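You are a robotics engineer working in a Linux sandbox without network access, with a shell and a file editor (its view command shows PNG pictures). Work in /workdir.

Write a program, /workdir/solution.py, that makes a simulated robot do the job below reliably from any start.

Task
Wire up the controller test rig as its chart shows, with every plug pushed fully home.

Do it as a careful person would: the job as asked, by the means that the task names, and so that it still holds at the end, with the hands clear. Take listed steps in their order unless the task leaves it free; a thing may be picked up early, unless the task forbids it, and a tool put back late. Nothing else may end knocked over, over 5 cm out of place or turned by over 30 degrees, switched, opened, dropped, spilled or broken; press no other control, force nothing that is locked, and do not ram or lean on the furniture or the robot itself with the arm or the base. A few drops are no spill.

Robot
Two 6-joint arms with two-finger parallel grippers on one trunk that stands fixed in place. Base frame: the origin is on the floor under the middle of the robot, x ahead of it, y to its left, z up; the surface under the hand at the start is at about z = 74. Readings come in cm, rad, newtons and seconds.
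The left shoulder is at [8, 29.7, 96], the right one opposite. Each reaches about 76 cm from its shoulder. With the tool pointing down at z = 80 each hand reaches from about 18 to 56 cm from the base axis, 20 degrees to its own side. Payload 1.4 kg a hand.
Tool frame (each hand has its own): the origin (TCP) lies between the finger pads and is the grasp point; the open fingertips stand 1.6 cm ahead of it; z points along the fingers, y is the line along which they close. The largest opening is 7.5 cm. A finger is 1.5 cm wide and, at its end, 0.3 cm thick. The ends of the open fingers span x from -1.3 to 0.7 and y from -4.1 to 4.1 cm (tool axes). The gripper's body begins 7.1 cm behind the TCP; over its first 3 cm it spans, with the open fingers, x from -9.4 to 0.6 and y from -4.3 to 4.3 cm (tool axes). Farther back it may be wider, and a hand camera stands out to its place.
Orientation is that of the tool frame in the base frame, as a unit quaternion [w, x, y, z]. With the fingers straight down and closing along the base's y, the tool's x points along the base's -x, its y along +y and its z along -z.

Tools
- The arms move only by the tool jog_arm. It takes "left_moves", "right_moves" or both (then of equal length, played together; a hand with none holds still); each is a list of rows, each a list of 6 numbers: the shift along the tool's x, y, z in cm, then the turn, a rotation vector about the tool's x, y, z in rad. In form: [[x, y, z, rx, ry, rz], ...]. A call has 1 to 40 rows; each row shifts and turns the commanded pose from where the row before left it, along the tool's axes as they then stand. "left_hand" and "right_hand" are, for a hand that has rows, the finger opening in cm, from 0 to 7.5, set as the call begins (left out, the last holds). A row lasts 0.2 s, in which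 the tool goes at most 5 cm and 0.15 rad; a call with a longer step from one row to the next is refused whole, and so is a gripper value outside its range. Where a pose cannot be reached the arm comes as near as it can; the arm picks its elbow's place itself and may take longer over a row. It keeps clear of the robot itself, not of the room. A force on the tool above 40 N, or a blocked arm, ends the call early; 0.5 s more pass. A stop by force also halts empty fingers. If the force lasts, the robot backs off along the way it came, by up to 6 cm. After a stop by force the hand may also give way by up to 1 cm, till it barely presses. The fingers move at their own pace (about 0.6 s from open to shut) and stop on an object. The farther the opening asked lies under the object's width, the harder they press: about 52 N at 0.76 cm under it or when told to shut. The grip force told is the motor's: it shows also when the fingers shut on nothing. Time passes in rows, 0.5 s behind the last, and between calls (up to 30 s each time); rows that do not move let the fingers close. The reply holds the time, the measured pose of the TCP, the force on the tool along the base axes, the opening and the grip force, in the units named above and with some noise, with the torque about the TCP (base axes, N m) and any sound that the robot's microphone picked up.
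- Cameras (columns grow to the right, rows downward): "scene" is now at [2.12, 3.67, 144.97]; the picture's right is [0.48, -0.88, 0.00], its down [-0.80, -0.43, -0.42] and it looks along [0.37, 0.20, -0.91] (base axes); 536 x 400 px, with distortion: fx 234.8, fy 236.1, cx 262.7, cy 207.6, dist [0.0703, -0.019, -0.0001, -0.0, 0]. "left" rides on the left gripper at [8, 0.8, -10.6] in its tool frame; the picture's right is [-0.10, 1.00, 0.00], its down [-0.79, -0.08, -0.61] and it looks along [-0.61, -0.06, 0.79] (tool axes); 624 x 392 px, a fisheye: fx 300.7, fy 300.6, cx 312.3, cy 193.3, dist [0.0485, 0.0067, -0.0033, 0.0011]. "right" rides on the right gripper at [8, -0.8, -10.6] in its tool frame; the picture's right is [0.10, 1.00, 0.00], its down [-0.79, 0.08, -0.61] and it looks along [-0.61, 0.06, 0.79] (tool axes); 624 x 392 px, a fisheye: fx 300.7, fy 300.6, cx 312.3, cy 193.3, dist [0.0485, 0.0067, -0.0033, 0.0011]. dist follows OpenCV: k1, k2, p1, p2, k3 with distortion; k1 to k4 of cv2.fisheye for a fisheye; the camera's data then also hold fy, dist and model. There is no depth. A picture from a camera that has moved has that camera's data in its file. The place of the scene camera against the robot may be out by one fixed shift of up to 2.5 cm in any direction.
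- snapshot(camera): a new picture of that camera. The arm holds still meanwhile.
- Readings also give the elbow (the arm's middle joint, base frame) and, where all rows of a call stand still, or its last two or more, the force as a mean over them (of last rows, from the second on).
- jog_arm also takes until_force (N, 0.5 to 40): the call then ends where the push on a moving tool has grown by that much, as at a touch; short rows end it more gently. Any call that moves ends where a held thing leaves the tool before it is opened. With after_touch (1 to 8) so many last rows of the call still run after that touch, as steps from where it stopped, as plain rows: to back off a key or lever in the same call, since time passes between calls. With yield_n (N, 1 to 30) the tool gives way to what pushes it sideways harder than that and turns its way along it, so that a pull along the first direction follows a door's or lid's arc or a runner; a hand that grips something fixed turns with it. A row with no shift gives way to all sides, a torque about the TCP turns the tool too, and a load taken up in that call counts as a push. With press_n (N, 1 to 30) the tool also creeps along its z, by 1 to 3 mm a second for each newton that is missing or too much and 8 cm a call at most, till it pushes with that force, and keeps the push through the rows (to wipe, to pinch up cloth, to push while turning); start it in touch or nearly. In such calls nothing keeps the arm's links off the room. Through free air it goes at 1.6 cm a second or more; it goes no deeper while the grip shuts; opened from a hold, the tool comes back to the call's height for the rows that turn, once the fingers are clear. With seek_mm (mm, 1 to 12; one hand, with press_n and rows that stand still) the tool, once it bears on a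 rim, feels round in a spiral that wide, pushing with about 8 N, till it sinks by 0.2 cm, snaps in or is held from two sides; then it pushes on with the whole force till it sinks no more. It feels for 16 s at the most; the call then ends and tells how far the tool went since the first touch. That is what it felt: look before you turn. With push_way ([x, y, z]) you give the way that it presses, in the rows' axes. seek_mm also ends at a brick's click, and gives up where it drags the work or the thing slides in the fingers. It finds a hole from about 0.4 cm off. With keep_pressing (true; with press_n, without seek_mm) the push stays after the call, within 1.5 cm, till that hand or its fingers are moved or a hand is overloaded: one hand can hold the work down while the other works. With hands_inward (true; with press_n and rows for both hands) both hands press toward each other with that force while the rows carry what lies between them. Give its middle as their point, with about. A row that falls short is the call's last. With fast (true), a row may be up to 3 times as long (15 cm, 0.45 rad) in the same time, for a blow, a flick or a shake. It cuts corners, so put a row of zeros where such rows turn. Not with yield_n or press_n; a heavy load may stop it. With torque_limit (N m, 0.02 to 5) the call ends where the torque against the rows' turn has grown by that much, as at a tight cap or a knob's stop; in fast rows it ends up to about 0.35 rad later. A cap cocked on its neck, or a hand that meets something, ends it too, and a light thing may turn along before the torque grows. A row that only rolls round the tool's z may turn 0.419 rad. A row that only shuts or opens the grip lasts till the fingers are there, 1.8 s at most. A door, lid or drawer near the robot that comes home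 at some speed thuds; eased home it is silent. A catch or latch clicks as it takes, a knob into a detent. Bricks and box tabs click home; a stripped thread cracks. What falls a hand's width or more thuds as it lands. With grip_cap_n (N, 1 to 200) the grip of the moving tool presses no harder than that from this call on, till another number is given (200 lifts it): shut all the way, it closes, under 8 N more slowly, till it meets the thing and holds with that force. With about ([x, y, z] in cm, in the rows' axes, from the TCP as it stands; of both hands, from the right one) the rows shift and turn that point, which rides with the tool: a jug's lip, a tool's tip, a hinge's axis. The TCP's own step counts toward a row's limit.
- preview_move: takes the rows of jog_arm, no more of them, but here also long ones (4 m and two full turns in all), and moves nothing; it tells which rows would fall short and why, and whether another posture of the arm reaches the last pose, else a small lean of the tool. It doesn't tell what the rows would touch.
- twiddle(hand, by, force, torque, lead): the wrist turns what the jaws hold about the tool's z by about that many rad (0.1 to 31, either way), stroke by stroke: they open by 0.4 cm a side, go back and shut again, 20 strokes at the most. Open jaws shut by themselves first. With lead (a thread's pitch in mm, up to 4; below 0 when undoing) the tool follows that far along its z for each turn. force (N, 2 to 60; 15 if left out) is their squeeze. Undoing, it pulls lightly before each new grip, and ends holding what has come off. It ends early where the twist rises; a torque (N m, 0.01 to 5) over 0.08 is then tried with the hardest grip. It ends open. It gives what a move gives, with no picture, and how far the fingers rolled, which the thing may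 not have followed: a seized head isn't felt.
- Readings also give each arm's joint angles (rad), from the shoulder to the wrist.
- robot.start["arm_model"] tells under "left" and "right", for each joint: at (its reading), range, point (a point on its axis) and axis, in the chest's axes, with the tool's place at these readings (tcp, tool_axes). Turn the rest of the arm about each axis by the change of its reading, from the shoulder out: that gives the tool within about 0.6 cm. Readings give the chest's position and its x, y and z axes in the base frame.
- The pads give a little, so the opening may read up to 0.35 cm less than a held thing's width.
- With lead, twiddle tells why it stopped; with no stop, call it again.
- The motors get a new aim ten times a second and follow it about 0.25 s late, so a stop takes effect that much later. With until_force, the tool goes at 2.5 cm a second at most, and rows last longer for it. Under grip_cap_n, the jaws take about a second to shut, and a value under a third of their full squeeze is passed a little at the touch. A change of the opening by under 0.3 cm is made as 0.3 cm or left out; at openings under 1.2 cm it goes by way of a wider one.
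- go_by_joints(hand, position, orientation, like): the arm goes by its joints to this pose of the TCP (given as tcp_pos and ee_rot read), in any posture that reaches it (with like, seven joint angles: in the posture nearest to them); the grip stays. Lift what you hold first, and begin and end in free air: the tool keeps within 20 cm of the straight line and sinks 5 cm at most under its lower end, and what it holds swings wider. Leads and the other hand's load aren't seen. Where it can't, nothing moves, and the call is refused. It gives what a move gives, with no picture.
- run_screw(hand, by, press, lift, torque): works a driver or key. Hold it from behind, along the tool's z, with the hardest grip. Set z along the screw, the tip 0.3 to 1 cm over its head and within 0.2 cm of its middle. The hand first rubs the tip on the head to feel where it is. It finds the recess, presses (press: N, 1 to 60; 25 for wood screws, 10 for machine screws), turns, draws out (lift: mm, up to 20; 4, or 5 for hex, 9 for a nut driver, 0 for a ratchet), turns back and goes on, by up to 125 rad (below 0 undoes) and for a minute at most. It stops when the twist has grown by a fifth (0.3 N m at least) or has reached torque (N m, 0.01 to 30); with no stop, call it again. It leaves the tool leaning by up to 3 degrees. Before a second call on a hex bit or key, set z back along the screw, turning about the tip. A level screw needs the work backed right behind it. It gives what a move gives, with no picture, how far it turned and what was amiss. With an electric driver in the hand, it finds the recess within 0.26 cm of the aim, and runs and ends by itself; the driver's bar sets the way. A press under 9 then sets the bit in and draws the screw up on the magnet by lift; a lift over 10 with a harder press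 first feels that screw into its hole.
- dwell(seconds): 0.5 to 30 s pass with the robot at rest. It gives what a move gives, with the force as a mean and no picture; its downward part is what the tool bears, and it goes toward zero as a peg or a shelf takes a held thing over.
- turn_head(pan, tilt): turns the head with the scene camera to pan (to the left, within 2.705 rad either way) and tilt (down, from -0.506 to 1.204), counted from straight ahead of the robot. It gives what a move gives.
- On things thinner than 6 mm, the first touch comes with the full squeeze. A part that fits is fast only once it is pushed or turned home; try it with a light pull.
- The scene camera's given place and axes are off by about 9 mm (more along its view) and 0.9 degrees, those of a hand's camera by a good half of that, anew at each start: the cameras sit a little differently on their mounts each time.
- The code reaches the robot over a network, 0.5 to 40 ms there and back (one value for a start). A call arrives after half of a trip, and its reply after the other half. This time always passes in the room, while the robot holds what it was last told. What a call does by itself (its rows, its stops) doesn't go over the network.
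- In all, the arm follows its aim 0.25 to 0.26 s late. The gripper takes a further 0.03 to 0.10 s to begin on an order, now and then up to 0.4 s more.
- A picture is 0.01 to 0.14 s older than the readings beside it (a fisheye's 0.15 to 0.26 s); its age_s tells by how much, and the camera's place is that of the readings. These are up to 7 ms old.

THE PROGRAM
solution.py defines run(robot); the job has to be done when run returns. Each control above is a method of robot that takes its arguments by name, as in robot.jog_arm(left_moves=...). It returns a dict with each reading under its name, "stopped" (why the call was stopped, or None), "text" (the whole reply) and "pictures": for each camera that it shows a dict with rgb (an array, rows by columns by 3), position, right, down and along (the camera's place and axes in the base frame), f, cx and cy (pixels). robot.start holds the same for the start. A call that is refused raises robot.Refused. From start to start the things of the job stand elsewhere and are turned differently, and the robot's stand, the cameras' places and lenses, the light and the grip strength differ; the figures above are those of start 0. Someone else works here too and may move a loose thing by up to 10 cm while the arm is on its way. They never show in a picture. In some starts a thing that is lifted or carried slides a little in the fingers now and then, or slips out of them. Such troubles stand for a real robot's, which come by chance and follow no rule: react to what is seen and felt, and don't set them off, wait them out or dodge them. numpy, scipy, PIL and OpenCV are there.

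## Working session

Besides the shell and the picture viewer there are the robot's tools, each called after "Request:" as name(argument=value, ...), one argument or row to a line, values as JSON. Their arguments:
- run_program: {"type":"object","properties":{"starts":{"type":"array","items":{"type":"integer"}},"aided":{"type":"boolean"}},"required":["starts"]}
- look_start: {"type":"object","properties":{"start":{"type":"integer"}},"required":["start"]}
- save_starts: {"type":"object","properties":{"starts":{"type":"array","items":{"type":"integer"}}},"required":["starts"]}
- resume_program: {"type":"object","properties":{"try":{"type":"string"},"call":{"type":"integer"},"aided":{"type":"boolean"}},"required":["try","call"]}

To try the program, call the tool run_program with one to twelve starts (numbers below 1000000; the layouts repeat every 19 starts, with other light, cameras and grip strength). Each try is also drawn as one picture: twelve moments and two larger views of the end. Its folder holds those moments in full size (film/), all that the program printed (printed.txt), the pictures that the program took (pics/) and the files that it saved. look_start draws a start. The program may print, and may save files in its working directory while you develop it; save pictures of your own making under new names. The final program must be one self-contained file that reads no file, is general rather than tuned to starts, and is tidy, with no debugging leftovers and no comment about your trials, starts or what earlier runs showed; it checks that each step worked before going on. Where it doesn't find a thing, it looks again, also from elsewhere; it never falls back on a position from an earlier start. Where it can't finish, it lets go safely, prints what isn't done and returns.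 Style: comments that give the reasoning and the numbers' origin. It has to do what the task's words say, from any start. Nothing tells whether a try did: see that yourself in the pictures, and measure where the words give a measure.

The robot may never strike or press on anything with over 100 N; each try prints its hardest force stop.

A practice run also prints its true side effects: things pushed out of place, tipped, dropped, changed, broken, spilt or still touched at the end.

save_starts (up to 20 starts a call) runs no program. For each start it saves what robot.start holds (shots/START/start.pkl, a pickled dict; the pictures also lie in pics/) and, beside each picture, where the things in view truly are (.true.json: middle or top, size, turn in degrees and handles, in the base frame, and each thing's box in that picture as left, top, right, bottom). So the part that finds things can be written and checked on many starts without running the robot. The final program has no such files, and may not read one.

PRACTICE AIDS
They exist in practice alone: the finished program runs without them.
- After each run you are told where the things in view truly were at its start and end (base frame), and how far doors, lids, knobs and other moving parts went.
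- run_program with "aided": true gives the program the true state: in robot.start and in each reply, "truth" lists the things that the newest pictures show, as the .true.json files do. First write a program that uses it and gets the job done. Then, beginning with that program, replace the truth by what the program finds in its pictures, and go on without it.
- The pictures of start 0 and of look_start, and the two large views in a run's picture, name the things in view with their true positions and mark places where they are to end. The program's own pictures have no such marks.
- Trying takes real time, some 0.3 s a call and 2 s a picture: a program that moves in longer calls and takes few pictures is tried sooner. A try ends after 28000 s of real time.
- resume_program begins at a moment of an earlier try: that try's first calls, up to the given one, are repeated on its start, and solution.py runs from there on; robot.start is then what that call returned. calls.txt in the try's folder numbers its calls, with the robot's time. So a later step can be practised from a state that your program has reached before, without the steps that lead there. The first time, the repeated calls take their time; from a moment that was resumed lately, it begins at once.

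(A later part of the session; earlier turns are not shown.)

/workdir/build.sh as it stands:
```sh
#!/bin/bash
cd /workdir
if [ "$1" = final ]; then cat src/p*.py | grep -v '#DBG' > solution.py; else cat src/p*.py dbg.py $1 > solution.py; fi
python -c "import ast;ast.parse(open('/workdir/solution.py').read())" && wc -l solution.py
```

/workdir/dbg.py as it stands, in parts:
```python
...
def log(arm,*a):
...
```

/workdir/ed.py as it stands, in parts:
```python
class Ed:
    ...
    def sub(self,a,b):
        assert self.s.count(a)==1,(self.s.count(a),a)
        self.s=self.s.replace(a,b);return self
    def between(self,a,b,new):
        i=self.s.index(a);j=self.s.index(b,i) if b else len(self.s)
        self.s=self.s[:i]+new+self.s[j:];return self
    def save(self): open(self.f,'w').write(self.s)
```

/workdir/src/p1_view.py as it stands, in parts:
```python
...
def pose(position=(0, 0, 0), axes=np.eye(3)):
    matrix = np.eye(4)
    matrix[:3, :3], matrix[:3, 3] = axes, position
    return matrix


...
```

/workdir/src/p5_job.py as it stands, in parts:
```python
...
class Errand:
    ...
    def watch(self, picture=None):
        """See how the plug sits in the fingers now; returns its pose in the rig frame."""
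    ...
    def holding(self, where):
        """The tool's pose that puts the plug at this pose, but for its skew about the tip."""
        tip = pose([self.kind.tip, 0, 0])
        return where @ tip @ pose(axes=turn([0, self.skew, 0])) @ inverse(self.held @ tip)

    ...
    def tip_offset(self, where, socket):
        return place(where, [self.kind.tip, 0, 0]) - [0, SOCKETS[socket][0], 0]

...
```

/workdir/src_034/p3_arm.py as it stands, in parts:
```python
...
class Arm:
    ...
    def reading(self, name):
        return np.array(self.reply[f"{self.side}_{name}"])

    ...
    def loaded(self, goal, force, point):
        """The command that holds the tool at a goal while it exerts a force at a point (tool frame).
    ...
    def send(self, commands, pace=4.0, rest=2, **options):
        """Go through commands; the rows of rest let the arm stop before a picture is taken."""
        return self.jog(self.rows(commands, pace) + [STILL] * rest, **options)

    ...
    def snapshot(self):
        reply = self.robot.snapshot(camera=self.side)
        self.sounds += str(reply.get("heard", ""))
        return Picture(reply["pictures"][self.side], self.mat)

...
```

```bash
cd /workdir && grep -B16 -A2 "RESULT POWER" runs/036_start703015/log.txt | grep -v " lag " | cut -c1-190; grep "check POWER" runs/036_start703015/log.txt; echo;  grep -B14 -A1 "RESULT DATA" runs/036_start228010/log.txt | grep -v " lag " | cut -c1-190; grep "check DATA" runs/036_start228010/log.txt; echo; grep -B14 -A3 "TROUBLE" runs/036_start513013/log.txt | grep -v " lag " | cut -c1-190; echo; grep -B14 -A3 "TROUBLE" runs/036_start893017/log.txt | cut -c1-250; ls runs/036_start703015
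```

```text
395 l #109 watch 14 0.88 sh [-2.18 -4.63  0.07] rot [-0.03 -0.33 -0.29] c [-1.9  -0.02 -0.49]
395 l #109 snag 0.0
399 l #110 watch 14 0.84 sh [-1.62 -4.56  0.03] rot [ 0.07 -0.02 -0.01] c [-1.9  -0.02 -0.48]
402 l #111 watch 14 0.82 sh [-0.9  -4.69  0.23] rot [-0.21 -0.03  0.02] c [-1.9  -0.02 -0.48]
406 l #112 watch 13 0.85 sh [-0.74 -4.58 -0.01] rot [0.31 0.42 0.06] c [-1.89 -0.03 -0.47]
406 l #112 push 2.5  [ 0.36  0.02 -0.02] trim [ 0.    0.14 -0.35] [-5.5 -0.5  7.8] None
409 l #113 watch 14 0.8 sh [-0.57 -4.57  0.01] rot [0.07 0.14 0.22] c [-1.89 -0.03 -0.48]
409 l #113 push 7  [0.53 0.03 0.01] trim [0. 0. 0.] [-3.1 -1.4 -0.7] None
413 l #114 watch 14 0.77 sh [-0.5  -4.57  0.01] rot [-0.32  0.32  0.15] c [-1.89 -0.03 -0.47]
413 l #114 push 12  [0.6  0.03 0.  ] trim [0. 0. 0.] [-11.1   0.9  -2.1] None
416 l #115 watch 14 0.81 sh [-0.45 -4.58  0.02] rot [-0.37  0.23 -0.03] c [-1.89 -0.02 -0.47]
416 l #115 push 16  [0.65 0.02 0.01] trim [0. 0. 0.] [-14.4   1.6  -2.2] None
419 l #115 jog 13 None  snap [-9.2 -1.9 -8.4] [ 0.05  0.39 -0.06] [-2.64 -4.61  1.11] [ 0.56  0.55  2.1  -0.18  1.93  0.41]
419 l #116 watch 14 0.82 sh [-0.14 -4.57  0.02] rot [ 0.   -0.24  0.19] c [-1.89 -0.03 -0.47]
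419 l #116 push 19 snap [0.96 0.03 0.03] trim [0. 0. 0.] [-9.2 -1.9 -8.4] None
422 l #116 RESULT POWER snap 19 [-0.14  0.03  0.02] [-0.7 -0.8 -2.6]
429 l #118 SURVEY 0 [16, 14] audio(-14.6,19.1,+34) slim(-5.9,12.9,-4) wide(-6.0,3.6,-6)
429 l #118 order HEADSET:0.9+0.0+0.0 DATA:4.1+0.0+4.2g PAD 2:0.0+0.2+0.0
650 l #182 check POWER 0.95 [-0.15  0.03  0.  ]

144 l #39 watch 12 0.83 sh [-1.88 17.39 -0.  ] rot [ 0.04 -0.68  0.77] c [-1.96  0.01 -0.48]
144 l #39 snag 0.0
148 l #40 watch 12 0.8 sh [-1.14 17.21 -0.07] rot [0.13 0.83 0.17] c [-1.95  0.02 -0.48]
151 l #41 watch 12 0.87 sh [-0.67 17.18  0.02] rot [-0.08 -0.26  0.03] c [-1.96  0.02 -0.48]
155 l #42 watch 12 0.79 sh [-0.59 17.18  0.02] rot [ 0.56 -0.22  0.17] c [-1.96  0.02 -0.48]
155 l #42 push 2.5  [0.11 0.03 0.02] trim [ 0.   -0.03 -0.03] [-8.5 -0.6  6.8] None
158 l #43 watch 12 0.74 sh [-0.41 17.16  0.03] rot [-0.2  -0.09  0.29] c [-1.96  0.02 -0.48]
158 l #43 push 3  [0.29 0.   0.03] trim [ 0.   -0.04 -0.03] [-6.  -0.5  4. ] None
161 l #44 watch 12 0.78 sh [-0.37 17.17  0.03] rot [-0.27  0.06  0.07] c [-1.96  0.02 -0.48]
161 l #44 push 7  [0.33 0.01 0.03] trim [ 0.   -0.01 -0.05] [-10.8  -0.2   7.3] None
165 l #44 jog 15 None  snap [-9.6  0.   0.3] [ 0.01  0.2  -0.01] [-2.67 17.14  1.27] [-0.05  0.46  2.27 -0.23  1.54 -0.05]
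165 l #45 watch 12 0.81 sh [-0.18 17.17  0.04] rot [-0.14 -0.52  0.08] c [-1.96  0.02 -0.47]
165 l #45 push 12 snap [0.52 0.01 0.05] trim [0. 0. 0.] [-9.6  0.   0.3] None
167 l #45 RESULT DATA snap 12 [-0.18  0.01  0.04] [-4.9 -1.3  2.3]
175 l #47 SURVEY 0 [19, 18] audio(-12.0,15.4,+5) audio(-12.9,24.6,+6) barrel(-4.6,-6.6,-11) video(-8.0,-17.5,-13) barrel(-2.8,2.3,-12) wide(-11.0,1.3,-33)
637 l #174 check DATA 0.82 [-0.02 -0.    0.  ]

210 l #54 look 4 [ 0.13 -0.49 -0.25 -0.   -0.05  0.22] [3.54 0.71]
210 l #54 watch 4 0.71 sh [-9.91 27.29 -2.85] rot [ 0.49 -1.61 44.81] c [-1.85  0.02 -0.43]
210 l #54 held [-1.85  0.02 -0.43]
211 l #55 look 4 [-1.61  0.44 -0.21  0.14  0.05  0.14] [3.54 0.71]
211 l #55 watch 4 0.85 sh [-9.25 27.44 -0.19] rot [ 0.32 -1.15 44.88] c [-1.85  0.03 -0.42]
214 l #56 watch 10 0.56 sh [-3.83 23.78  0.9 ] rot [  0.25 -14.41   0.59] c [-2.    0.05 -0.26]
218 l #57 watch 10 0.78 sh [-2.96 23.64 -0.29] rot [-0.2  -8.13 -0.34] c [-2.    0.04 -0.25]
218 l #57 snag 0.0
221 l #58 watch 9 0.72 sh [-1.99 23.42 -0.18] rot [-0.07 -8.55 -0.38] c [-2.01  0.03 -0.23]
225 l #59 watch 9 0.71 sh [-1.19 23.52  0.02] rot [ 0.02 -8.5  -0.3 ] c [-2.01  0.04 -0.22]
225 l #59 TROUBLE the plug sits too badly in the fingers to be pushed home
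246 l #65 check HEADSET 0.0 [0. 0. 0.]

368 l #103 preview left hand would fall short: row 6, 7 (row 6: the arm would meet the robot's body; short by 0.4 cm and 0.0 rad; no clear posture reaches the last pose from here; it does with the tool turned by [-0.175
368 l #103 preview left hand would fall short: row 6, 7 (row 6: the arm would meet the robot's body; short by 0.9 cm and 0.0 rad; no clear posture reaches the last pose from here; it does with the tool turned by [-0.175
368 l #103 preview left hand would fall short: row 7, 8 (row 7: the arm would meet the robot's body; short by 0.7 cm and 0.0 rad; no clear posture reaches the last pose from here; it does with the tool turned by [-0.175
372 r #103 CHOSEN wide PAD 2 cost 4.0 room 3.00 False shed 0.0 40 1.9 0 False 
377 r #103 lag [ 0.94 -0.81 -2.15  0.04 -0.6  -0.5 ]
377 r #104 confirm 16 0.89 [-1.1  -1.38 -0.07  0.19 -0.11 -1.46]
377 r #104 refit 16 0.89 [-0.06 -1.18 -0.96 -0.08  1.07 -1.45]
381 r #104 lag [-2.14  0.04  1.64 -0.09 -1.09 -0.79]
381 r #105 refit 15 1.0 [-0.02 -0.08 -0.26 -0.16  1.35  0.21]
381 r #105 hover 1.7 [ 0.47 -0.04 -0.31]
382 r #105 TEXT right hand out of reach, approached as far as the arm can: row 1 (row 1: the arm would meet the robot's body; short by 0.3 cm and 0.0 rad)
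382 r #105 jog 14 None out of reach None [ 1.4  2.  -1. ] [-0.02  0.09  0.03] [-16.18  -1.51  -0.35] [1.14 0.86 1.51 0.38 2.11 0.89]
382 r #105 lag [0. 0. 0. 0. 0. 0.]
382 r #105 MISS [0. 0. 0. 0. 0. 0.] [-16.18  -1.51  -0.35] [1.14 0.86 1.51 0.38 2.11 0.89]
382 r #105 TROUBLE the right arm did not get where it was sent
383 r #105 jog 3 None out of reach None [ 0.6  1.5 -1.8] [-0.02 -0.01  0.03] [-16.2   -1.57  -0.28] [1.14 0.85 1.51 0.38 2.11 0.89]
394 l #109 check HEADSET 0.0 [0. 0. 0.]
394 l #109 check AUDIO 0.0 [0. 0. 0.]
calls.txt
film
film.png
log.txt
pics
printed.txt
solution.py
tops.pkl
tops.png
```

```bash
cd /workdir && grep -n -E " (41[2-9]|42[0-3])\.[0-9]" runs/036_start703015/calls.txt | cut -c1-200; head -3 runs/036_start703015/calls.txt | cut -c1-200; grep -h " check " runs/02[89]*/log.txt runs/03[56]*/log.txt | sed 's/12 V/12V/;s/PAD 2/PAD2/;s/[][]/ /g' | awk '$6>.55{print $5,$7}' | sort -k2,2n | head -24 | tr '\n' ';'
```

```text
269:269 412.7 s jog_arm
270:270 412.8 s snapshot
271:271 416.1 s jog_arm
272:272 416.1 s snapshot
273:273 419.4 s jog_arm
274:274 419.5 s snapshot
275:275 421.6 s jog_arm
276:276 422.9 s jog_arm
277:277 423.9 s jog_arm
1 1.2 s jog_arm
2 3.3 s jog_arm
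3 4.8 s jog_arm
AUDIO -0.74;PAD2 -0.18;PAD2 -0.16;PAD2 -0.16;PAD2 -0.15;POWER -0.15;PAD2 -0.14;POWER -0.13;VIDEO -0.13;HEADSET -0.12;PAD2 -0.12;DATA -0.11;PAD2 -0.11;HEADSET -0.1;PAD2 -0.1;PAD2 -0.1;POWER -0.1;HEADSET -0.09;PAD2 -0.09;PAD2 -0.09;POWER -0.09;HEADSET -0.08;PAD2 -0.08;PAD2 -0.08;
```

```bash
cd /workdir && cat > solution.py <<'EOF'
import numpy as np
def run(robot):
    s=robot.start
    print(s['left_tcp_pos'],s['left_ft_force'])
    for k in range(3):
        r=robot.jog_arm(left_moves=[[0]*6]*5)
        print(r['left_tcp_pos'],r['left_ft_force'],r.get('heard'),r['stopped'])
    # circle a little, as in a further round of the push
    rows=[[0,.3*np.cos(a)*.78,0,0,0,0] for a in np.arange(8)*np.pi/4]
    r=robot.jog_arm(left_moves=rows+[[0]*6]*3)
    print(r['left_tcp_pos'],r['left_ft_force'],r.get('heard'),r['stopped'])
    robot.snapshot(camera='left')
EOF
```

```text
(no output)
```

Request:
resume_program(
  try="036_start703015",
  call=274,
)

```text
start 703015: the program ran to its end; ended at 427 s after 5 calls; force stops 0; side effects: rig red lead a is still touched; picture: runs/037_start703015/film.png
truly, at the start (base frame, cm): green lead middle [24.6, 22.9, 74.3]; green audio plug middle [33.2, 31.1, 74.5], turned -68.0 degrees; green audio plug middle [36.4, 23.4, 74.6], turned -66.0 degrees; yellow lead middle [30.0, 23.6, 74.3]; yellow slim data plug middle [40.9, 27.5, 74.5], turned -94.0 degrees; yellow wide data plug middle [40.6, 18.3, 74.5], turned -92.0 degrees; red lead middle [26.8, 11.3, 74.2]; red barrel plug middle [38.5, 12.9, 74.6], turned -105.0 degrees; red barrel plug middle [36.1, 4.0, 74.6], turned -105.0 degrees; blue lead middle [31.4, -6.0, 74.2]; blue video plug middle [42.8, -2.8, 74.6], turned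 -97.0 degrees; blue video plug middle [41.6, -11.9, 74.6], turned -97.0 degrees; door lever middle [8.9, 52.2, 102.1], turned to -0.0 degrees (shut 0.0, open 40.0); stick module carton middle [37.0, -28.6, 75.0], turned -90.0 degrees; battery carton middle [46.0, -28.6, 74.9], turned -90.0 degrees; spares box left side middle [29.0, -37.2, 74.1], turned to 0.0 degrees (shut 90.0, open 0.0)
truly, at the end (base frame, cm): green lead middle [31.1, 23.4, 75.3]; green audio plug middle [32.6, 33.2, 74.6], turned -56.0 degrees; green audio plug middle [47.1, 23.7, 77.2], turned -90.0 degrees; yellow lead middle [30.1, 23.7, 74.4]; yellow slim data plug middle [40.9, 27.5, 74.5], turned -94.0 degrees; yellow wide data plug middle [40.8, 18.3, 74.5], turned -93.0 degrees; red lead middle [36.2, 3.8, 75.6]; red barrel plug middle [46.9, 9.9, 77.2], turned -90.0 degrees; red barrel plug middle [46.9, -2.1, 77.2], turned -90.0 degrees; blue lead middle [36.5, -2.7, 75.5]; blue video plug middle [46.8, 5.3, 77.2], turned -90.0 degrees; blue video plug middle [46.8, -10.5, 77.2], turned -90.0 degrees; stick module carton middle [37.0, -28.6, 75.0], turned -90.0 degrees; battery carton middle [46.0, -28.6, 74.9], turned -90.0 degrees; spares box left back ear middle [37.3, -37.2, 74.1], turned to 0.0 degrees (shut 90.0, open 0.0); spares box left side middle [29.0, -37.2, 74.1], turned to 0.0 degrees (shut 90.0, open 0.0)
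truly, parts that move: door lever turns from 0 (shut) to 40 (open) degrees: -0 at the start, -0 to -0 on the way, -0 at the end; spares box left side turns from 90 (shut) to 0 (open) degrees: 0 at the start, 0 to 0 on the way, 0 at the end; spares box left back ear turns from 90 (shut) to 0 (open) degrees: 0 at the start, 0 to 0 on the way, 0 at the end; spares box left lid wing turns from 90 (shut) to 0 (open) degrees: 0 at the start, 0 to 0 on the way, 0 at the end
[45.61, 9.75, 78.77] [-9.1, -1.9, -7.7]
[45.64, 9.75, 78.78] [-9.3, -1.5, -6.9] None None
[45.66, 9.74, 78.79] [-9.7, -1.9, -6.7] None None
[45.69, 9.74, 78.81] [-9.7, -0.5, -7.6] None None
[45.76, 9.72, 78.8] [-12.0, 0.9, -5.2] None None
```

```bash
cd /workdir && python - <<'EOF'
from ed import Ed
e=Ed('src/p5_job.py')
e.between('''            shoulder = [where[0, 3] + .1, y, 0] + trim
''','''            where = self.watch()
            heard''','''            stopped = self.shove([where[0, 3], y, 0] + trim, force, sway)
''')
e.save()
EOF
sed -n '/    def push(self/,/    def pull/p' src/p5_job.py; cat ed.py; ./brief.sh 036_start893017 "CHOSEN|TROUBLE|SURVEY|RESULT" | cut -c1-200 | sed -n '10,40p'
```

```text
    def push(self, socket, rise):
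        """Push with a growing force till the plug snaps home; returns whether it did."""
        arm, y = self.arm, SOCKETS[socket][0]
        before = len(arm.sounds)
        arm.send(arm.settling(self.before(socket, .2, rise), self.tip()) + [arm.aim(self.before(socket, -.2, rise))])
        where = self.watch()
        trim, depths = np.array([0, 0, rise]), []
        for force, sway in PUSHES:
            offset = self.tip_offset(where, socket) - [0, 0, rise]
            if force < 4 and offset[0] > .35:
                continue
            # The rim may have turned the plug in the fingers.
            self.check_grip(socket)
            # On the device's face the tip sticks till the soft wrist is bent well toward the mouth.
            trim = np.array([0, 0, rise]) - (offset[0] < .3) * np.clip(1.5 * offset * [0, 1, 1], -.4, .4)
            stopped = self.shove([where[0, 3], y, 0] + trim, force, sway)
            where = self.watch()
            heard = arm.sounds[before:]
            log(arm, 'push', force, heard, self.tip_offset(where, socket), 'trim', trim, arm.reading('ft_force'), stopped)  #DBG
            if "snap" in heard or stopped:
                break
            # In the mouth a tip sinks by about 0.08 cm with each step; on the face it stalls.
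            depths.append(self.tip_offset(where, socket)[0])
            if force == 3 and depths[-1] < -.12 or force >= 16 and abs(depths[-1] - depths[-3]) < .04:
                # That shows how far it sticks out of the fingers, which the camera can't see.
                sight = where[:3, 3] - self.picture.pose[:3, 3]
                where = nudged(where, np.r_[-np.clip(depths[-1], -.5, .4) * sight / sight[0], 0, 0, 0])
                self.held = inverse(self.picture.tool) @ where
                log(arm, 'SHORT', depths)  #DBG
                break
        # A little of the push stays, so that easing off doesn't pull the plug out again.
        rest = self.holding(pose([where[0, 3], y, 0] + trim))
        arm.send([arm.loaded(rest, np.array([1.5, 0, 0]), self.held[:3, 3])], pace=1.5)
        heard = arm.sounds[before:]
        log(arm, 'RESULT', socket, heard, force, where[:3, 3] - [0, y, 0], arm.reading('ft_force'))  #DBG
        return heard.rfind("snap") > heard.rfind("pop")

    def pull(self, socket):
class Ed:
    def __init__(self,f): self.f='/workdir/'+f;self.s=open(self.f).read()
    def sub(self,a,b):
        assert self.s.count(a)==1,(self.s.count(a),a)
        self.s=self.s.replace(a,b);return self
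    def between(self,a,b,new):
        i=self.s.index(a);j=self.s.index(b,i) if b else len(self.s)
        self.s=self.s[:i]+new+self.s[j:];return self
    def save(self): open(self.f,'w').write(self.s)
214 l #59 SURVEY 0 [17, 18] audio(-11.1,19.2,+27) audio(-10.7,23.2,+6) slim(-10.9,9.2,+15) video(-4.3,-21.5,-22) barrel(-9.3,-4.5,+24) wide(-13.9,-1.1
214 l #59 CHOSEN barrel POWER cost 0.0 room 3.00 False shed 0.0 40 1.9 0 False 
281 l #79 RESULT POWER snap 19 [-0.34  0.01  0.07] [ 0.2 -1.6 -1. ]
289 l #81 SURVEY 0 [15, 16] audio(-11.1,19.2,+27) audio(-10.7,23.2,+6) slim(-10.9,9.2,+14) video(-4.3,-21.4,-22) wide(-13.9,-1.0,+9)
296 r #81 CHOSEN video VIDEO cost 0.0 room 1.73 False shed 0.0 40 1.9 0 False 
359 r #101 RESULT VIDEO snap 19 [-0.01  0.01 -0.  ] [-4.1 -2.  -3. ]
368 l #103 SURVEY 0 [16, 16] audio(-11.0,19.2,+27) audio(-10.7,23.2,+6) slim(-10.9,9.2,+14) wide(-13.9,-1.1,+9)
372 r #103 CHOSEN wide PAD 2 cost 4.0 room 3.00 False shed 0.0 40 1.9 0 False 
382 r #105 TROUBLE the right arm did not get where it was sent
394 l #109 SURVEY 1 [15, 17, 18, 17] audio(-11.0,19.2,+27) slim(-10.9,9.2,+15) audio(-10.7,23.2,+6) wide(-13.9,-1.1,+9)
394 l #109 CHOSEN audio HEADSET cost 5.0 room 2.86 False shed 0.0 22 1.9 0 False [-11.    23.59   8.87]
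426 l #119 SURVEY 0 [16, 16] audio(-11.0,19.1,+27) audio(-10.8,23.6,+7) slim(-10.9,9.2,+14) wide(-13.9,-1.0,+9)
426 l #119 CHOSEN slim DATA cost 6.4 room 3.00 False shed 0.0 22 1.9 0 False [-8.   16.8  21.75]
463 l #130 SURVEY 0 [15, 16] audio(-11.0,19.2,+27) slim(-8.1,16.9,+19) audio(-10.9,23.6,+7) wide(-13.0,-2.2,-24)
463 l #130 CHOSEN audio AUDIO cost 1.2 room 1.59 False shed 0.0 40 1.9 0 False 
516 l #145 RESULT AUDIO snap 19 [-0.04 -0.05  0.07] [-3.  -0.7  2.6]
523 l #147 SURVEY 0 [15, 15] slim(-8.0,16.9,+19) audio(-10.5,24.7,+39) wide(-13.0,-2.2,-24)
523 l #147 CHOSEN audio HEADSET cost 0.0 room 3.00 False shed 0.0 40 1.9 0 False 
580 l #163 RESULT HEADSET snap 22 [ 0.04 -0.08  0.06] [-3.6  0.1 -1.7]
587 l #165 SURVEY 0 [15, 14] slim(-8.1,16.8,+19) wide(-13.0,-2.2,-25)
587 l #165 CHOSEN slim DATA cost 2.9 room 3.00 False shed 0.0 40 1.9 0 False 
638 l #181 RESULT DATA snap 16 [-0.06  0.01  0.03] [-5.4 -0.6  2.4]
645 l #183 SURVEY 0 [15, 14] wide(-13.1,-2.6,-56)
645 l #183 CHOSEN wide PAD 2 cost 5.0 room 3.00 False shed 0.0 40 1.9 0 False 
711 l #202 RESULT PAD 2 snap 25 [-0.2  -0.    0.02] [-2.4 -0.8 -1.6]
722 l #206 SURVEY 1 [13, 13, 15, 13] 
```

```bash
cd /workdir && python - <<'EOF'
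from ed import Ed
e=Ed('src/p5_job.py')
e.sub('''            stopped = self.shove([where[0, 3], y, 0] + trim, force, sway)
            where = self.watch()
            heard = arm.sounds[before:]
            log(arm, 'push', force, heard, self''','''            stopped = self.shove([where[0, 3], y, 0] + trim, force, sway)
            where = self.watch()
            log(arm, 'push', force, arm.sounds[before:], self''')
e.sub('''            if "snap" in heard or stopped:
                break
''','''            if "snap" in arm.sounds[before:]:
                # It snaps up to 0.2 cm before its shoulder meets the front; one more push seats it.
                self.shove([where[0, 3], y, 0], 16, .15)
                log(arm, 'seat', self.tip_offset(where, socket)[0] - self.kind.tip, arm.reading('ft_force'))  #DBG
                where = self.watch()
                break
            if stopped:
                break
''')
e.sub('''    def push(self, socket, rise):
''','''    def shove(self, shoulder, force, sway):
        """Push once, aiming the plug's shoulder round a small ellipse; returns why it was stopped."""
        steps = [[.1, 1.5 * sway * np.sin(a), sway * np.cos(a)] for a in np.arange(8) * np.pi / 4] + [[.1, 0, 0]]
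        # Beyond 22 N the wrist would count as blocked; a push that dips a little eases it.
        load = np.array([force, 0, -1.4 * max(0, force - 22)])
        return self.arm.send([self.arm.loaded(self.holding(pose(shoulder + step)), load, self.held[:3, 3])
                              for step in np.array(steps)], pace=.6)

    def push(self, socket, rise):
''')
e.save()
EOF
./build.sh
```

```text
1837 solution.py
```

Request:
run_program(
  starts=[703015,228010,152000,304003,456009,532014],
)

```text
start 703015: the program ran to its end; ended at 677 s after 453 calls; force stops 0; side effects: none; picture: runs/038_start703015/film.png
truly, at the start (base frame, cm): green lead middle [24.6, 22.9, 74.3]; green audio plug middle [33.2, 31.1, 74.5], turned -68.0 degrees; green audio plug middle [36.4, 23.4, 74.6], turned -66.0 degrees; yellow lead middle [30.0, 23.6, 74.3]; yellow slim data plug middle [40.9, 27.5, 74.5], turned -94.0 degrees; yellow wide data plug middle [40.6, 18.3, 74.5], turned -92.0 degrees; red lead middle [26.8, 11.3, 74.2]; red barrel plug middle [38.5, 12.9, 74.6], turned -105.0 degrees; red barrel plug middle [36.1, 4.0, 74.6], turned -105.0 degrees; blue lead middle [31.4, -6.0, 74.2]; blue video plug middle [42.8, -2.8, 74.6], turned -97.0 degrees; blue video plug middle [41.6, -11.9, 74.6], turned -97.0 degrees; door lever middle [8.9, 52.2, 102.1], turned to -0.0 degrees (shut 0.0, open 40.0); stick module carton middle [37.0, -28.6, 75.0], turned -90.0 degrees; battery carton middle [46.0, -28.6, 74.9], turned -90.0 degrees; spares box left side middle [29.0, -37.2, 74.1], turned to 0.0 degrees (shut 90.0, open 0.0)
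truly, at the end (base frame, cm): green lead middle [36.4, 30.7, 75.6]; green audio plug middle [47.1, 38.0, 77.2], turned -90.0 degrees; green audio plug middle [47.1, 23.7, 77.2], turned -90.0 degrees; yellow lead middle [36.7, 23.0, 75.6]; yellow slim data plug middle [46.7, 31.7, 77.2], turned -89.0 degrees; yellow wide data plug middle [46.8, 14.5, 77.2], turned -90.0 degrees; red lead middle [36.2, 3.7, 75.6]; red barrel plug middle [46.9, 9.9, 77.2], turned -90.0 degrees; red barrel plug middle [46.9, -2.1, 77.2], turned -90.0 degrees; blue lead middle [36.5, -2.7, 75.5]; blue video plug middle [46.8, 5.3, 77.2], turned -90.0 degrees; blue video plug middle [46.8, -10.5, 77.2], turned -90.0 degrees; stick module carton middle [37.0, -28.6, 75.0], turned -90.0 degrees; battery carton middle [46.0, -28.6, 74.9], turned -90.0 degrees; door lever middle [8.9, 52.2, 102.1], turned to -0.0 degrees (shut 0.0, open 40.0); spares box left back ear middle [37.3, -37.2, 74.1], turned to 0.0 degrees (shut 90.0, open 0.0)
truly, parts that move: door lever turns from 0 (shut) to 40 (open) degrees: -0 at the start, -0 to -0 on the way, -0 at the end; spares box left side turns from 90 (shut) to 0 (open) degrees: 0 at the start, 0 to 0 on the way, 0 at the end; spares box left back ear turns from 90 (shut) to 0 (open) degrees: 0 at the start, 0 to 0 on the way, 0 at the end; spares box left lid wing turns from 90 (shut) to 0 (open) degrees: 0 at the start, 0 to 0 on the way, 0 at the end
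All plugs are home.

start 228010: the program ran to its end; ended at 644 s after 430 calls; force stops 0; side effects: none; picture: runs/038_start228010/film.png
truly, at the start (base frame, cm): green lead middle [23.5, 33.4, 74.2]; green audio plug middle [34.2, 39.0, 74.5], turned -85.0 degrees; green audio plug middle [35.0, 29.9, 74.5], turned -85.0 degrees; yellow lead middle [28.9, 24.7, 74.5]; yellow slim data plug middle [40.8, 24.0, 74.5], turned -123.0 degrees; yellow wide data plug middle [35.9, 16.3, 74.5], turned -123.0 degrees; red lead middle [32.5, 14.6, 74.2]; red barrel plug middle [44.1, 17.0, 74.6], turned -101.0 degrees; red barrel plug middle [42.3, 8.0, 74.6], turned -101.0 degrees; blue lead middle [25.2, -3.5, 74.2]; blue video plug middle [31.9, 6.2, 74.6], turned -58.0 degrees; blue video plug middle [36.8, -1.6, 74.6], turned -58.0 degrees; door lever middle [8.9, 52.2, 102.1], turned to -0.0 degrees (shut 0.0, open 40.0); stick module carton middle [37.0, -28.6, 75.0], turned -90.0 degrees; battery carton middle [46.0, -28.6, 74.9], turned -90.0 degrees; spares box left side middle [29.0, -37.2, 74.1], turned to 0.0 degrees (shut 90.0, open 0.0)
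truly, at the end (base frame, cm): green lead middle [36.4, 30.8, 75.6]; green audio plug middle [47.1, 38.0, 77.2], turned -90.0 degrees; green audio plug middle [47.1, 23.7, 77.2], turned -90.0 degrees; yellow lead middle [36.9, 22.1, 75.8]; yellow slim data plug middle [46.7, 31.7, 77.2], turned -90.0 degrees; yellow wide data plug middle [46.9, 14.5, 77.2], turned -90.0 degrees; red lead middle [36.2, 3.7, 75.6]; red barrel plug middle [46.9, 9.9, 77.2], turned -90.0 degrees; red barrel plug middle [46.9, -2.1, 77.2], turned -90.0 degrees; blue lead middle [36.5, -2.6, 75.5]; blue video plug middle [46.8, 5.3, 77.2], turned -90.0 degrees; blue video plug middle [46.8, -10.5, 77.2], turned -90.0 degrees; stick module carton middle [37.0, -28.6, 75.0], turned -90.0 degrees; battery carton middle [46.0, -28.6, 74.9], turned -90.0 degrees; door lever middle [8.9, 52.2, 102.1], turned to -0.0 degrees (shut 0.0, open 40.0); spares box left back ear middle [37.3, -37.2, 74.1], turned to 0.0 degrees (shut 90.0, open 0.0)
truly, parts that move: door lever turns from 0 (shut) to 40 (open) degrees: -0 at the start, -0 to -0 on the way, -0 at the end; spares box left side turns from 90 (shut) to 0 (open) degrees: 0 at the start, 0 to 0 on the way, 0 at the end; spares box left back ear turns from 90 (shut) to 0 (open) degrees: 0 at the start, 0 to 0 on the way, 0 at the end; spares box left lid wing turns from 90 (shut) to 0 (open) degrees: 0 at the start, 0 to 0 on the way, 0 at the end
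All plugs are home.

start 152000: the program ran to its end; ended at 668 s after 438 calls; force stops 0; side effects: none; picture: runs/038_start152000/film.png
truly, at the start (base frame, cm): green lead middle [26.4, 31.9, 74.2]; green audio plug middle [35.7, 39.6, 74.5], turned -73.0 degrees; green audio plug middle [38.4, 30.9, 74.5], turned -73.0 degrees; yellow lead middle [25.4, 20.8, 74.3]; yellow slim data plug middle [35.7, 26.3, 74.5], turned -83.0 degrees; yellow wide data plug middle [36.6, 17.3, 74.5], turned -87.0 degrees; red lead middle [30.4, 18.5, 74.2]; red barrel plug middle [41.8, 21.7, 74.6], turned -97.0 degrees; red barrel plug middle [40.6, 12.6, 74.6], turned -96.0 degrees; blue lead middle [23.6, -4.8, 74.2]; blue video plug middle [34.5, -0.3, 74.6], turned -91.0 degrees; blue video plug middle [34.4, -9.5, 74.6], turned -91.0 degrees; door lever middle [8.9, 52.2, 102.1], turned to -0.0 degrees (shut 0.0, open 40.0); stick module carton middle [37.0, -28.6, 75.0], turned -90.0 degrees; battery carton middle [46.0, -28.6, 74.9], turned -90.0 degrees; spares box left side middle [29.0, -37.2, 74.1], turned to 0.0 degrees (shut 90.0, open 0.0)
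truly, at the end (base frame, cm): green lead middle [36.4, 30.7, 75.7]; green audio plug middle [47.1, 38.0, 77.2], turned -90.0 degrees; green audio plug middle [47.1, 23.7, 77.2], turned -90.0 degrees; yellow lead middle [38.0, 20.1, 76.1]; yellow slim data plug middle [46.7, 31.7, 77.2], turned -89.0 degrees; yellow wide data plug middle [46.8, 14.5, 77.2], turned -89.0 degrees; red lead middle [36.5, 5.2, 75.6]; red barrel plug middle [46.9, 9.9, 77.2], turned -90.0 degrees; red barrel plug middle [46.9, -2.1, 77.2], turned -90.0 degrees; blue lead middle [36.5, -2.6, 75.5]; blue video plug middle [46.8, 5.3, 77.2], turned -90.0 degrees; blue video plug middle [46.8, -10.5, 77.2], turned -90.0 degrees; stick module carton middle [37.0, -28.6, 75.0], turned -90.0 degrees; battery carton middle [46.0, -28.6, 74.9], turned -90.0 degrees; door lever middle [8.9, 52.2, 102.1], turned to -0.0 degrees (shut 0.0, open 40.0); spares box left back ear middle [37.3, -37.2, 74.1], turned to 0.0 degrees (shut 90.0, open 0.0)
truly, parts that move: door lever turns from 0 (shut) to 40 (open) degrees: -0 at the start, -0 to -0 on the way, -0 at the end; spares box left side turns from 90 (shut) to 0 (open) degrees: 0 at the start, 0 to 0 on the way, 0 at the end; spares box left back ear turns from 90 (shut) to 0 (open) degrees: 0 at the start, 0 to 0 on the way, 0 at the end; spares box left lid wing turns from 90 (shut) to 0 (open) degrees: 0 at the start, 0 to 0 on the way, 0 at the end
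All plugs are home.

start 304003: the program ran to its end; ended at 632 s after 425 calls; force stops 0; side effects: none; picture: runs/038_start304003/film.png
truly, at the start (base frame, cm): green lead middle [30.4, 39.5, 74.2]; green audio plug middle [41.0, 45.1, 74.5], turned -85.0 degrees; green audio plug middle [41.9, 36.0, 74.5], turned -85.0 degrees; yellow lead middle [26.2, 18.5, 74.2]; yellow slim data plug middle [35.3, 25.8, 74.5], turned -75.0 degrees; yellow wide data plug middle [37.9, 17.0, 74.5], turned -75.0 degrees; red lead middle [31.0, 4.9, 74.2]; red barrel plug middle [41.7, 9.2, 74.6], turned -88.0 degrees; red barrel plug middle [42.0, 0.0, 74.6], turned -88.0 degrees; blue lead middle [28.3, -11.1, 74.2]; blue video plug middle [35.0, -1.4, 74.6], turned -58.0 degrees; blue video plug middle [39.9, -9.2, 74.6], turned -58.0 degrees; door lever middle [8.9, 52.2, 102.1], turned to -0.0 degrees (shut 0.0, open 40.0); stick module carton middle [37.0, -28.6, 75.0], turned -90.0 degrees; battery carton middle [46.0, -28.6, 74.9], turned -90.0 degrees
truly, at the end (base frame, cm): green lead middle [36.4, 30.7, 75.6]; green audio plug middle [47.1, 38.0, 77.2], turned -89.0 degrees; green audio plug middle [47.1, 23.7, 77.2], turned -90.0 degrees; yellow lead middle [36.7, 23.0, 75.5]; yellow slim data plug middle [46.7, 31.7, 77.2], turned -89.0 degrees; yellow wide data plug middle [46.9, 14.5, 77.2], turned -90.0 degrees; red lead middle [36.3, 4.6, 75.7]; red barrel plug middle [46.9, 9.9, 77.2], turned -90.0 degrees; red barrel plug middle [46.9, -2.1, 77.2], turned -91.0 degrees; blue lead middle [36.5, -2.7, 75.6]; blue video plug middle [46.8, 5.3, 77.2], turned -89.0 degrees; blue video plug middle [46.8, -10.5, 77.2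], turned -90.0 degrees; stick module carton middle [37.0, -28.6, 75.0], turned -90.0 degrees; battery carton middle [46.0, -28.6, 74.9], turned -90.0 degrees; door lever middle [8.9, 52.2, 102.1], turned to -0.0 degrees (shut 0.0, open 40.0); spares box left back ear middle [37.3, -37.2, 74.1], turned to 0.0 degrees (shut 90.0, open 0.0)
truly, parts that move: door lever turns from 0 (shut) to 40 (open) degrees: -0 at the start, -0 to -0 on the way, -0 at the end; spares box left side turns from 90 (shut) to 0 (open) degrees: 0 at the start, 0 to 0 on the way, 0 at the end; spares box left back ear turns from 90 (shut) to 0 (open) degrees: 0 at the start, 0 to 0 on the way, 0 at the end; spares box left lid wing turns from 90 (shut) to 0 (open) degrees: 0 at the start, 0 to 0 on the way, 0 at the end; spares box left front ear turns from 90 (shut) to 0 (open) degrees: -0 at the start, -0 to -0 on the way, -0 at the end
All plugs are home.

start 456009: the program ran to its end; ended at 727 s after 486 calls; force stops 0; side effects: none; picture: runs/038_start456009/film.png
truly, at the start (base frame, cm): green lead middle [29.1, 30.7, 74.3]; green audio plug middle [34.9, 40.9, 74.5], turned -51.0 degrees; green audio plug middle [40.7, 34.2, 74.5], turned -54.0 degrees; yellow lead middle [27.5, 22.3, 74.3]; yellow slim data plug middle [39.0, 25.5, 74.5], turned -95.0 degrees; yellow wide data plug middle [37.4, 16.3, 74.5], turned -99.0 degrees; red lead middle [27.4, 6.3, 74.2]; red barrel plug middle [37.7, 11.9, 74.6], turned -84.0 degrees; red barrel plug middle [38.6, 2.8, 74.6], turned -84.0 degrees; blue lead middle [30.9, -5.4, 74.2]; blue video plug middle [42.0, -1.4, 74.6], turned -93.0 degrees; blue video plug middle [41.5, -10.6, 74.6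], turned -93.0 degrees; spares box left side middle [29.0, -37.2, 74.1], turned to 0.0 degrees (shut 90.0, open 0.0); spares box left back ear middle [37.3, -37.2, 74.1], turned to 0.0 degrees (shut 90.0, open 0.0); spares box middle [29.0, -48.0, 74.1], turned -90.0 degrees; spares box left front ear middle [20.5, -37.2, 74.1], turned to -0.0 degrees (shut 90.0, open 0.0)
truly, at the end (base frame, cm): green lead middle [36.4, 31.0, 75.6]; green audio plug middle [47.1, 38.0, 77.2], turned -90.0 degrees; green audio plug middle [47.1, 23.7, 77.2], turned -90.0 degrees; yellow lead middle [36.6, 23.1, 75.6]; yellow slim data plug middle [46.7, 31.7, 77.2], turned -90.0 degrees; yellow wide data plug middle [46.8, 14.5, 77.2], turned -91.0 degrees; red lead middle [36.2, 3.8, 75.6]; red barrel plug middle [46.9, 9.9, 77.2], turned -90.0 degrees; red barrel plug middle [46.9, -2.1, 77.2], turned -90.0 degrees; blue lead middle [36.5, -2.6, 75.5]; blue video plug middle [46.8, 5.3, 77.2], turned -90.0 degrees; blue video plug middle [46.8, -10.5, 77.2], turned -90.0 degrees; stick module carton middle [37.0, -28.6, 75.0], turned -90.0 degrees; battery carton middle [46.0, -28.6, 74.9], turned -90.0 degrees; door lever middle [8.9, 52.2, 102.1], turned to -0.0 degrees (shut 0.0, open 40.0); spares box left back ear middle [37.3, -37.2, 74.1], turned to 0.0 degrees (shut 90.0, open 0.0)
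truly, parts that move: spares box left side turns from 90 (shut) to 0 (open) degrees: 0 at the start, 0 to 0 on the way, 0 at the end; spares box left back ear turns from 90 (shut) to 0 (open) degrees: 0 at the start, 0 to 0 on the way, 0 at the end; spares box left front ear turns from 90 (shut) to 0 (open) degrees: -0 at the start, -0 to -0 on the way, -0 at the end; door lever turns from 0 (shut) to 40 (open) degrees: -0 at the start, -0 to -0 on the way, -0 at the end; spares box left lid wing turns from 90 (shut) to 0 (open) degrees: 0 at the start, 0 to 0 on the way, 0 at the end
All plugs are home.

start 532014: the program ran to its end; ended at 730 s after 497 calls; force stops 0; side effects: none; picture: runs/038_start532014/film.png
truly, at the start (base frame, cm): green lead middle [31.7, 40.3, 74.2]; green audio plug middle [43.5, 42.3, 74.5], turned -103.0 degrees; green audio plug middle [41.5, 33.3, 74.5], turned -103.0 degrees; yellow lead middle [25.6, 21.7, 74.4]; yellow slim data plug middle [36.9, 26.3, 74.5], turned -90.0 degrees; yellow wide data plug middle [35.8, 16.7, 74.6], turned -89.0 degrees; red lead middle [32.5, 15.2, 74.2]; red barrel plug middle [43.7, 19.1, 74.6], turned -94.0 degrees; red barrel plug middle [43.1, 10.0, 74.6], turned -94.0 degrees; blue lead middle [29.4, -12.1, 74.2]; blue video plug middle [37.1, -3.2, 74.6], turned -64.0 degrees; blue video plug middle [41.1, -11.5, 74.6], turned -64.0 degrees; door lever middle [8.9, 52.2, 102.1], turned to -0.0 degrees (shut 0.0, open 40.0); stick module carton middle [37.0, -28.6, 75.0], turned -90.0 degrees; battery carton middle [46.0, -28.6, 74.9], turned -90.0 degrees; spares box left side middle [29.0, -37.2, 74.1], turned to 0.0 degrees (shut 90.0, open 0.0)
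truly, at the end (base frame, cm): green lead middle [36.4, 30.8, 75.6]; green audio plug middle [47.1, 38.0, 77.2], turned -90.0 degrees; green audio plug middle [47.1, 23.7, 77.2], turned -90.0 degrees; yellow lead middle [37.0, 21.5, 75.7]; yellow slim data plug middle [46.7, 31.7, 77.2], turned -89.0 degrees; yellow wide data plug middle [46.8, 14.5, 77.2], turned -90.0 degrees; red lead middle [37.4, 7.2, 75.8]; red barrel plug middle [46.9, 9.9, 77.2], turned -90.0 degrees; red barrel plug middle [46.9, -2.1, 77.2], turned -90.0 degrees; blue lead middle [36.5, -2.6, 75.5]; blue video plug middle [46.8, 5.3, 77.2], turned -89.0 degrees; blue video plug middle [46.8, -10.5, 77.2], turned -90.0 degrees; stick module carton middle [37.0, -28.6, 75.0], turned -90.0 degrees; battery carton middle [46.0, -28.6, 74.9], turned -90.0 degrees; door lever middle [8.9, 52.2, 102.1], turned to -0.0 degrees (shut 0.0, open 40.0); spares box left back ear middle [37.3, -37.2, 74.1], turned to 0.0 degrees (shut 90.0, open 0.0)
truly, parts that move: door lever turns from 0 (shut) to 40 (open) degrees: -0 at the start, -0 to -0 on the way, -0 at the end; spares box left side turns from 90 (shut) to 0 (open) degrees: 0 at the start, 0 to 0 on the way, 0 at the end; spares box left back ear turns from 90 (shut) to 0 (open) degrees: 0 at the start, 0 to 0 on the way, 0 at the end; spares box left lid wing turns from 90 (shut) to 0 (open) degrees: 0 at the start, 0 to 0 on the way, 0 at the end
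All plugs are home.
```

```bash
cd /workdir && cp -r src src_038 && (echo "SEED=5;RATES={'drop':(.05,2),'slide':(.12,4),'moved':(.15,2)}"; cat stress.py) > exp.py; ./build.sh exp.py
```

```text
1893 solution.py
```

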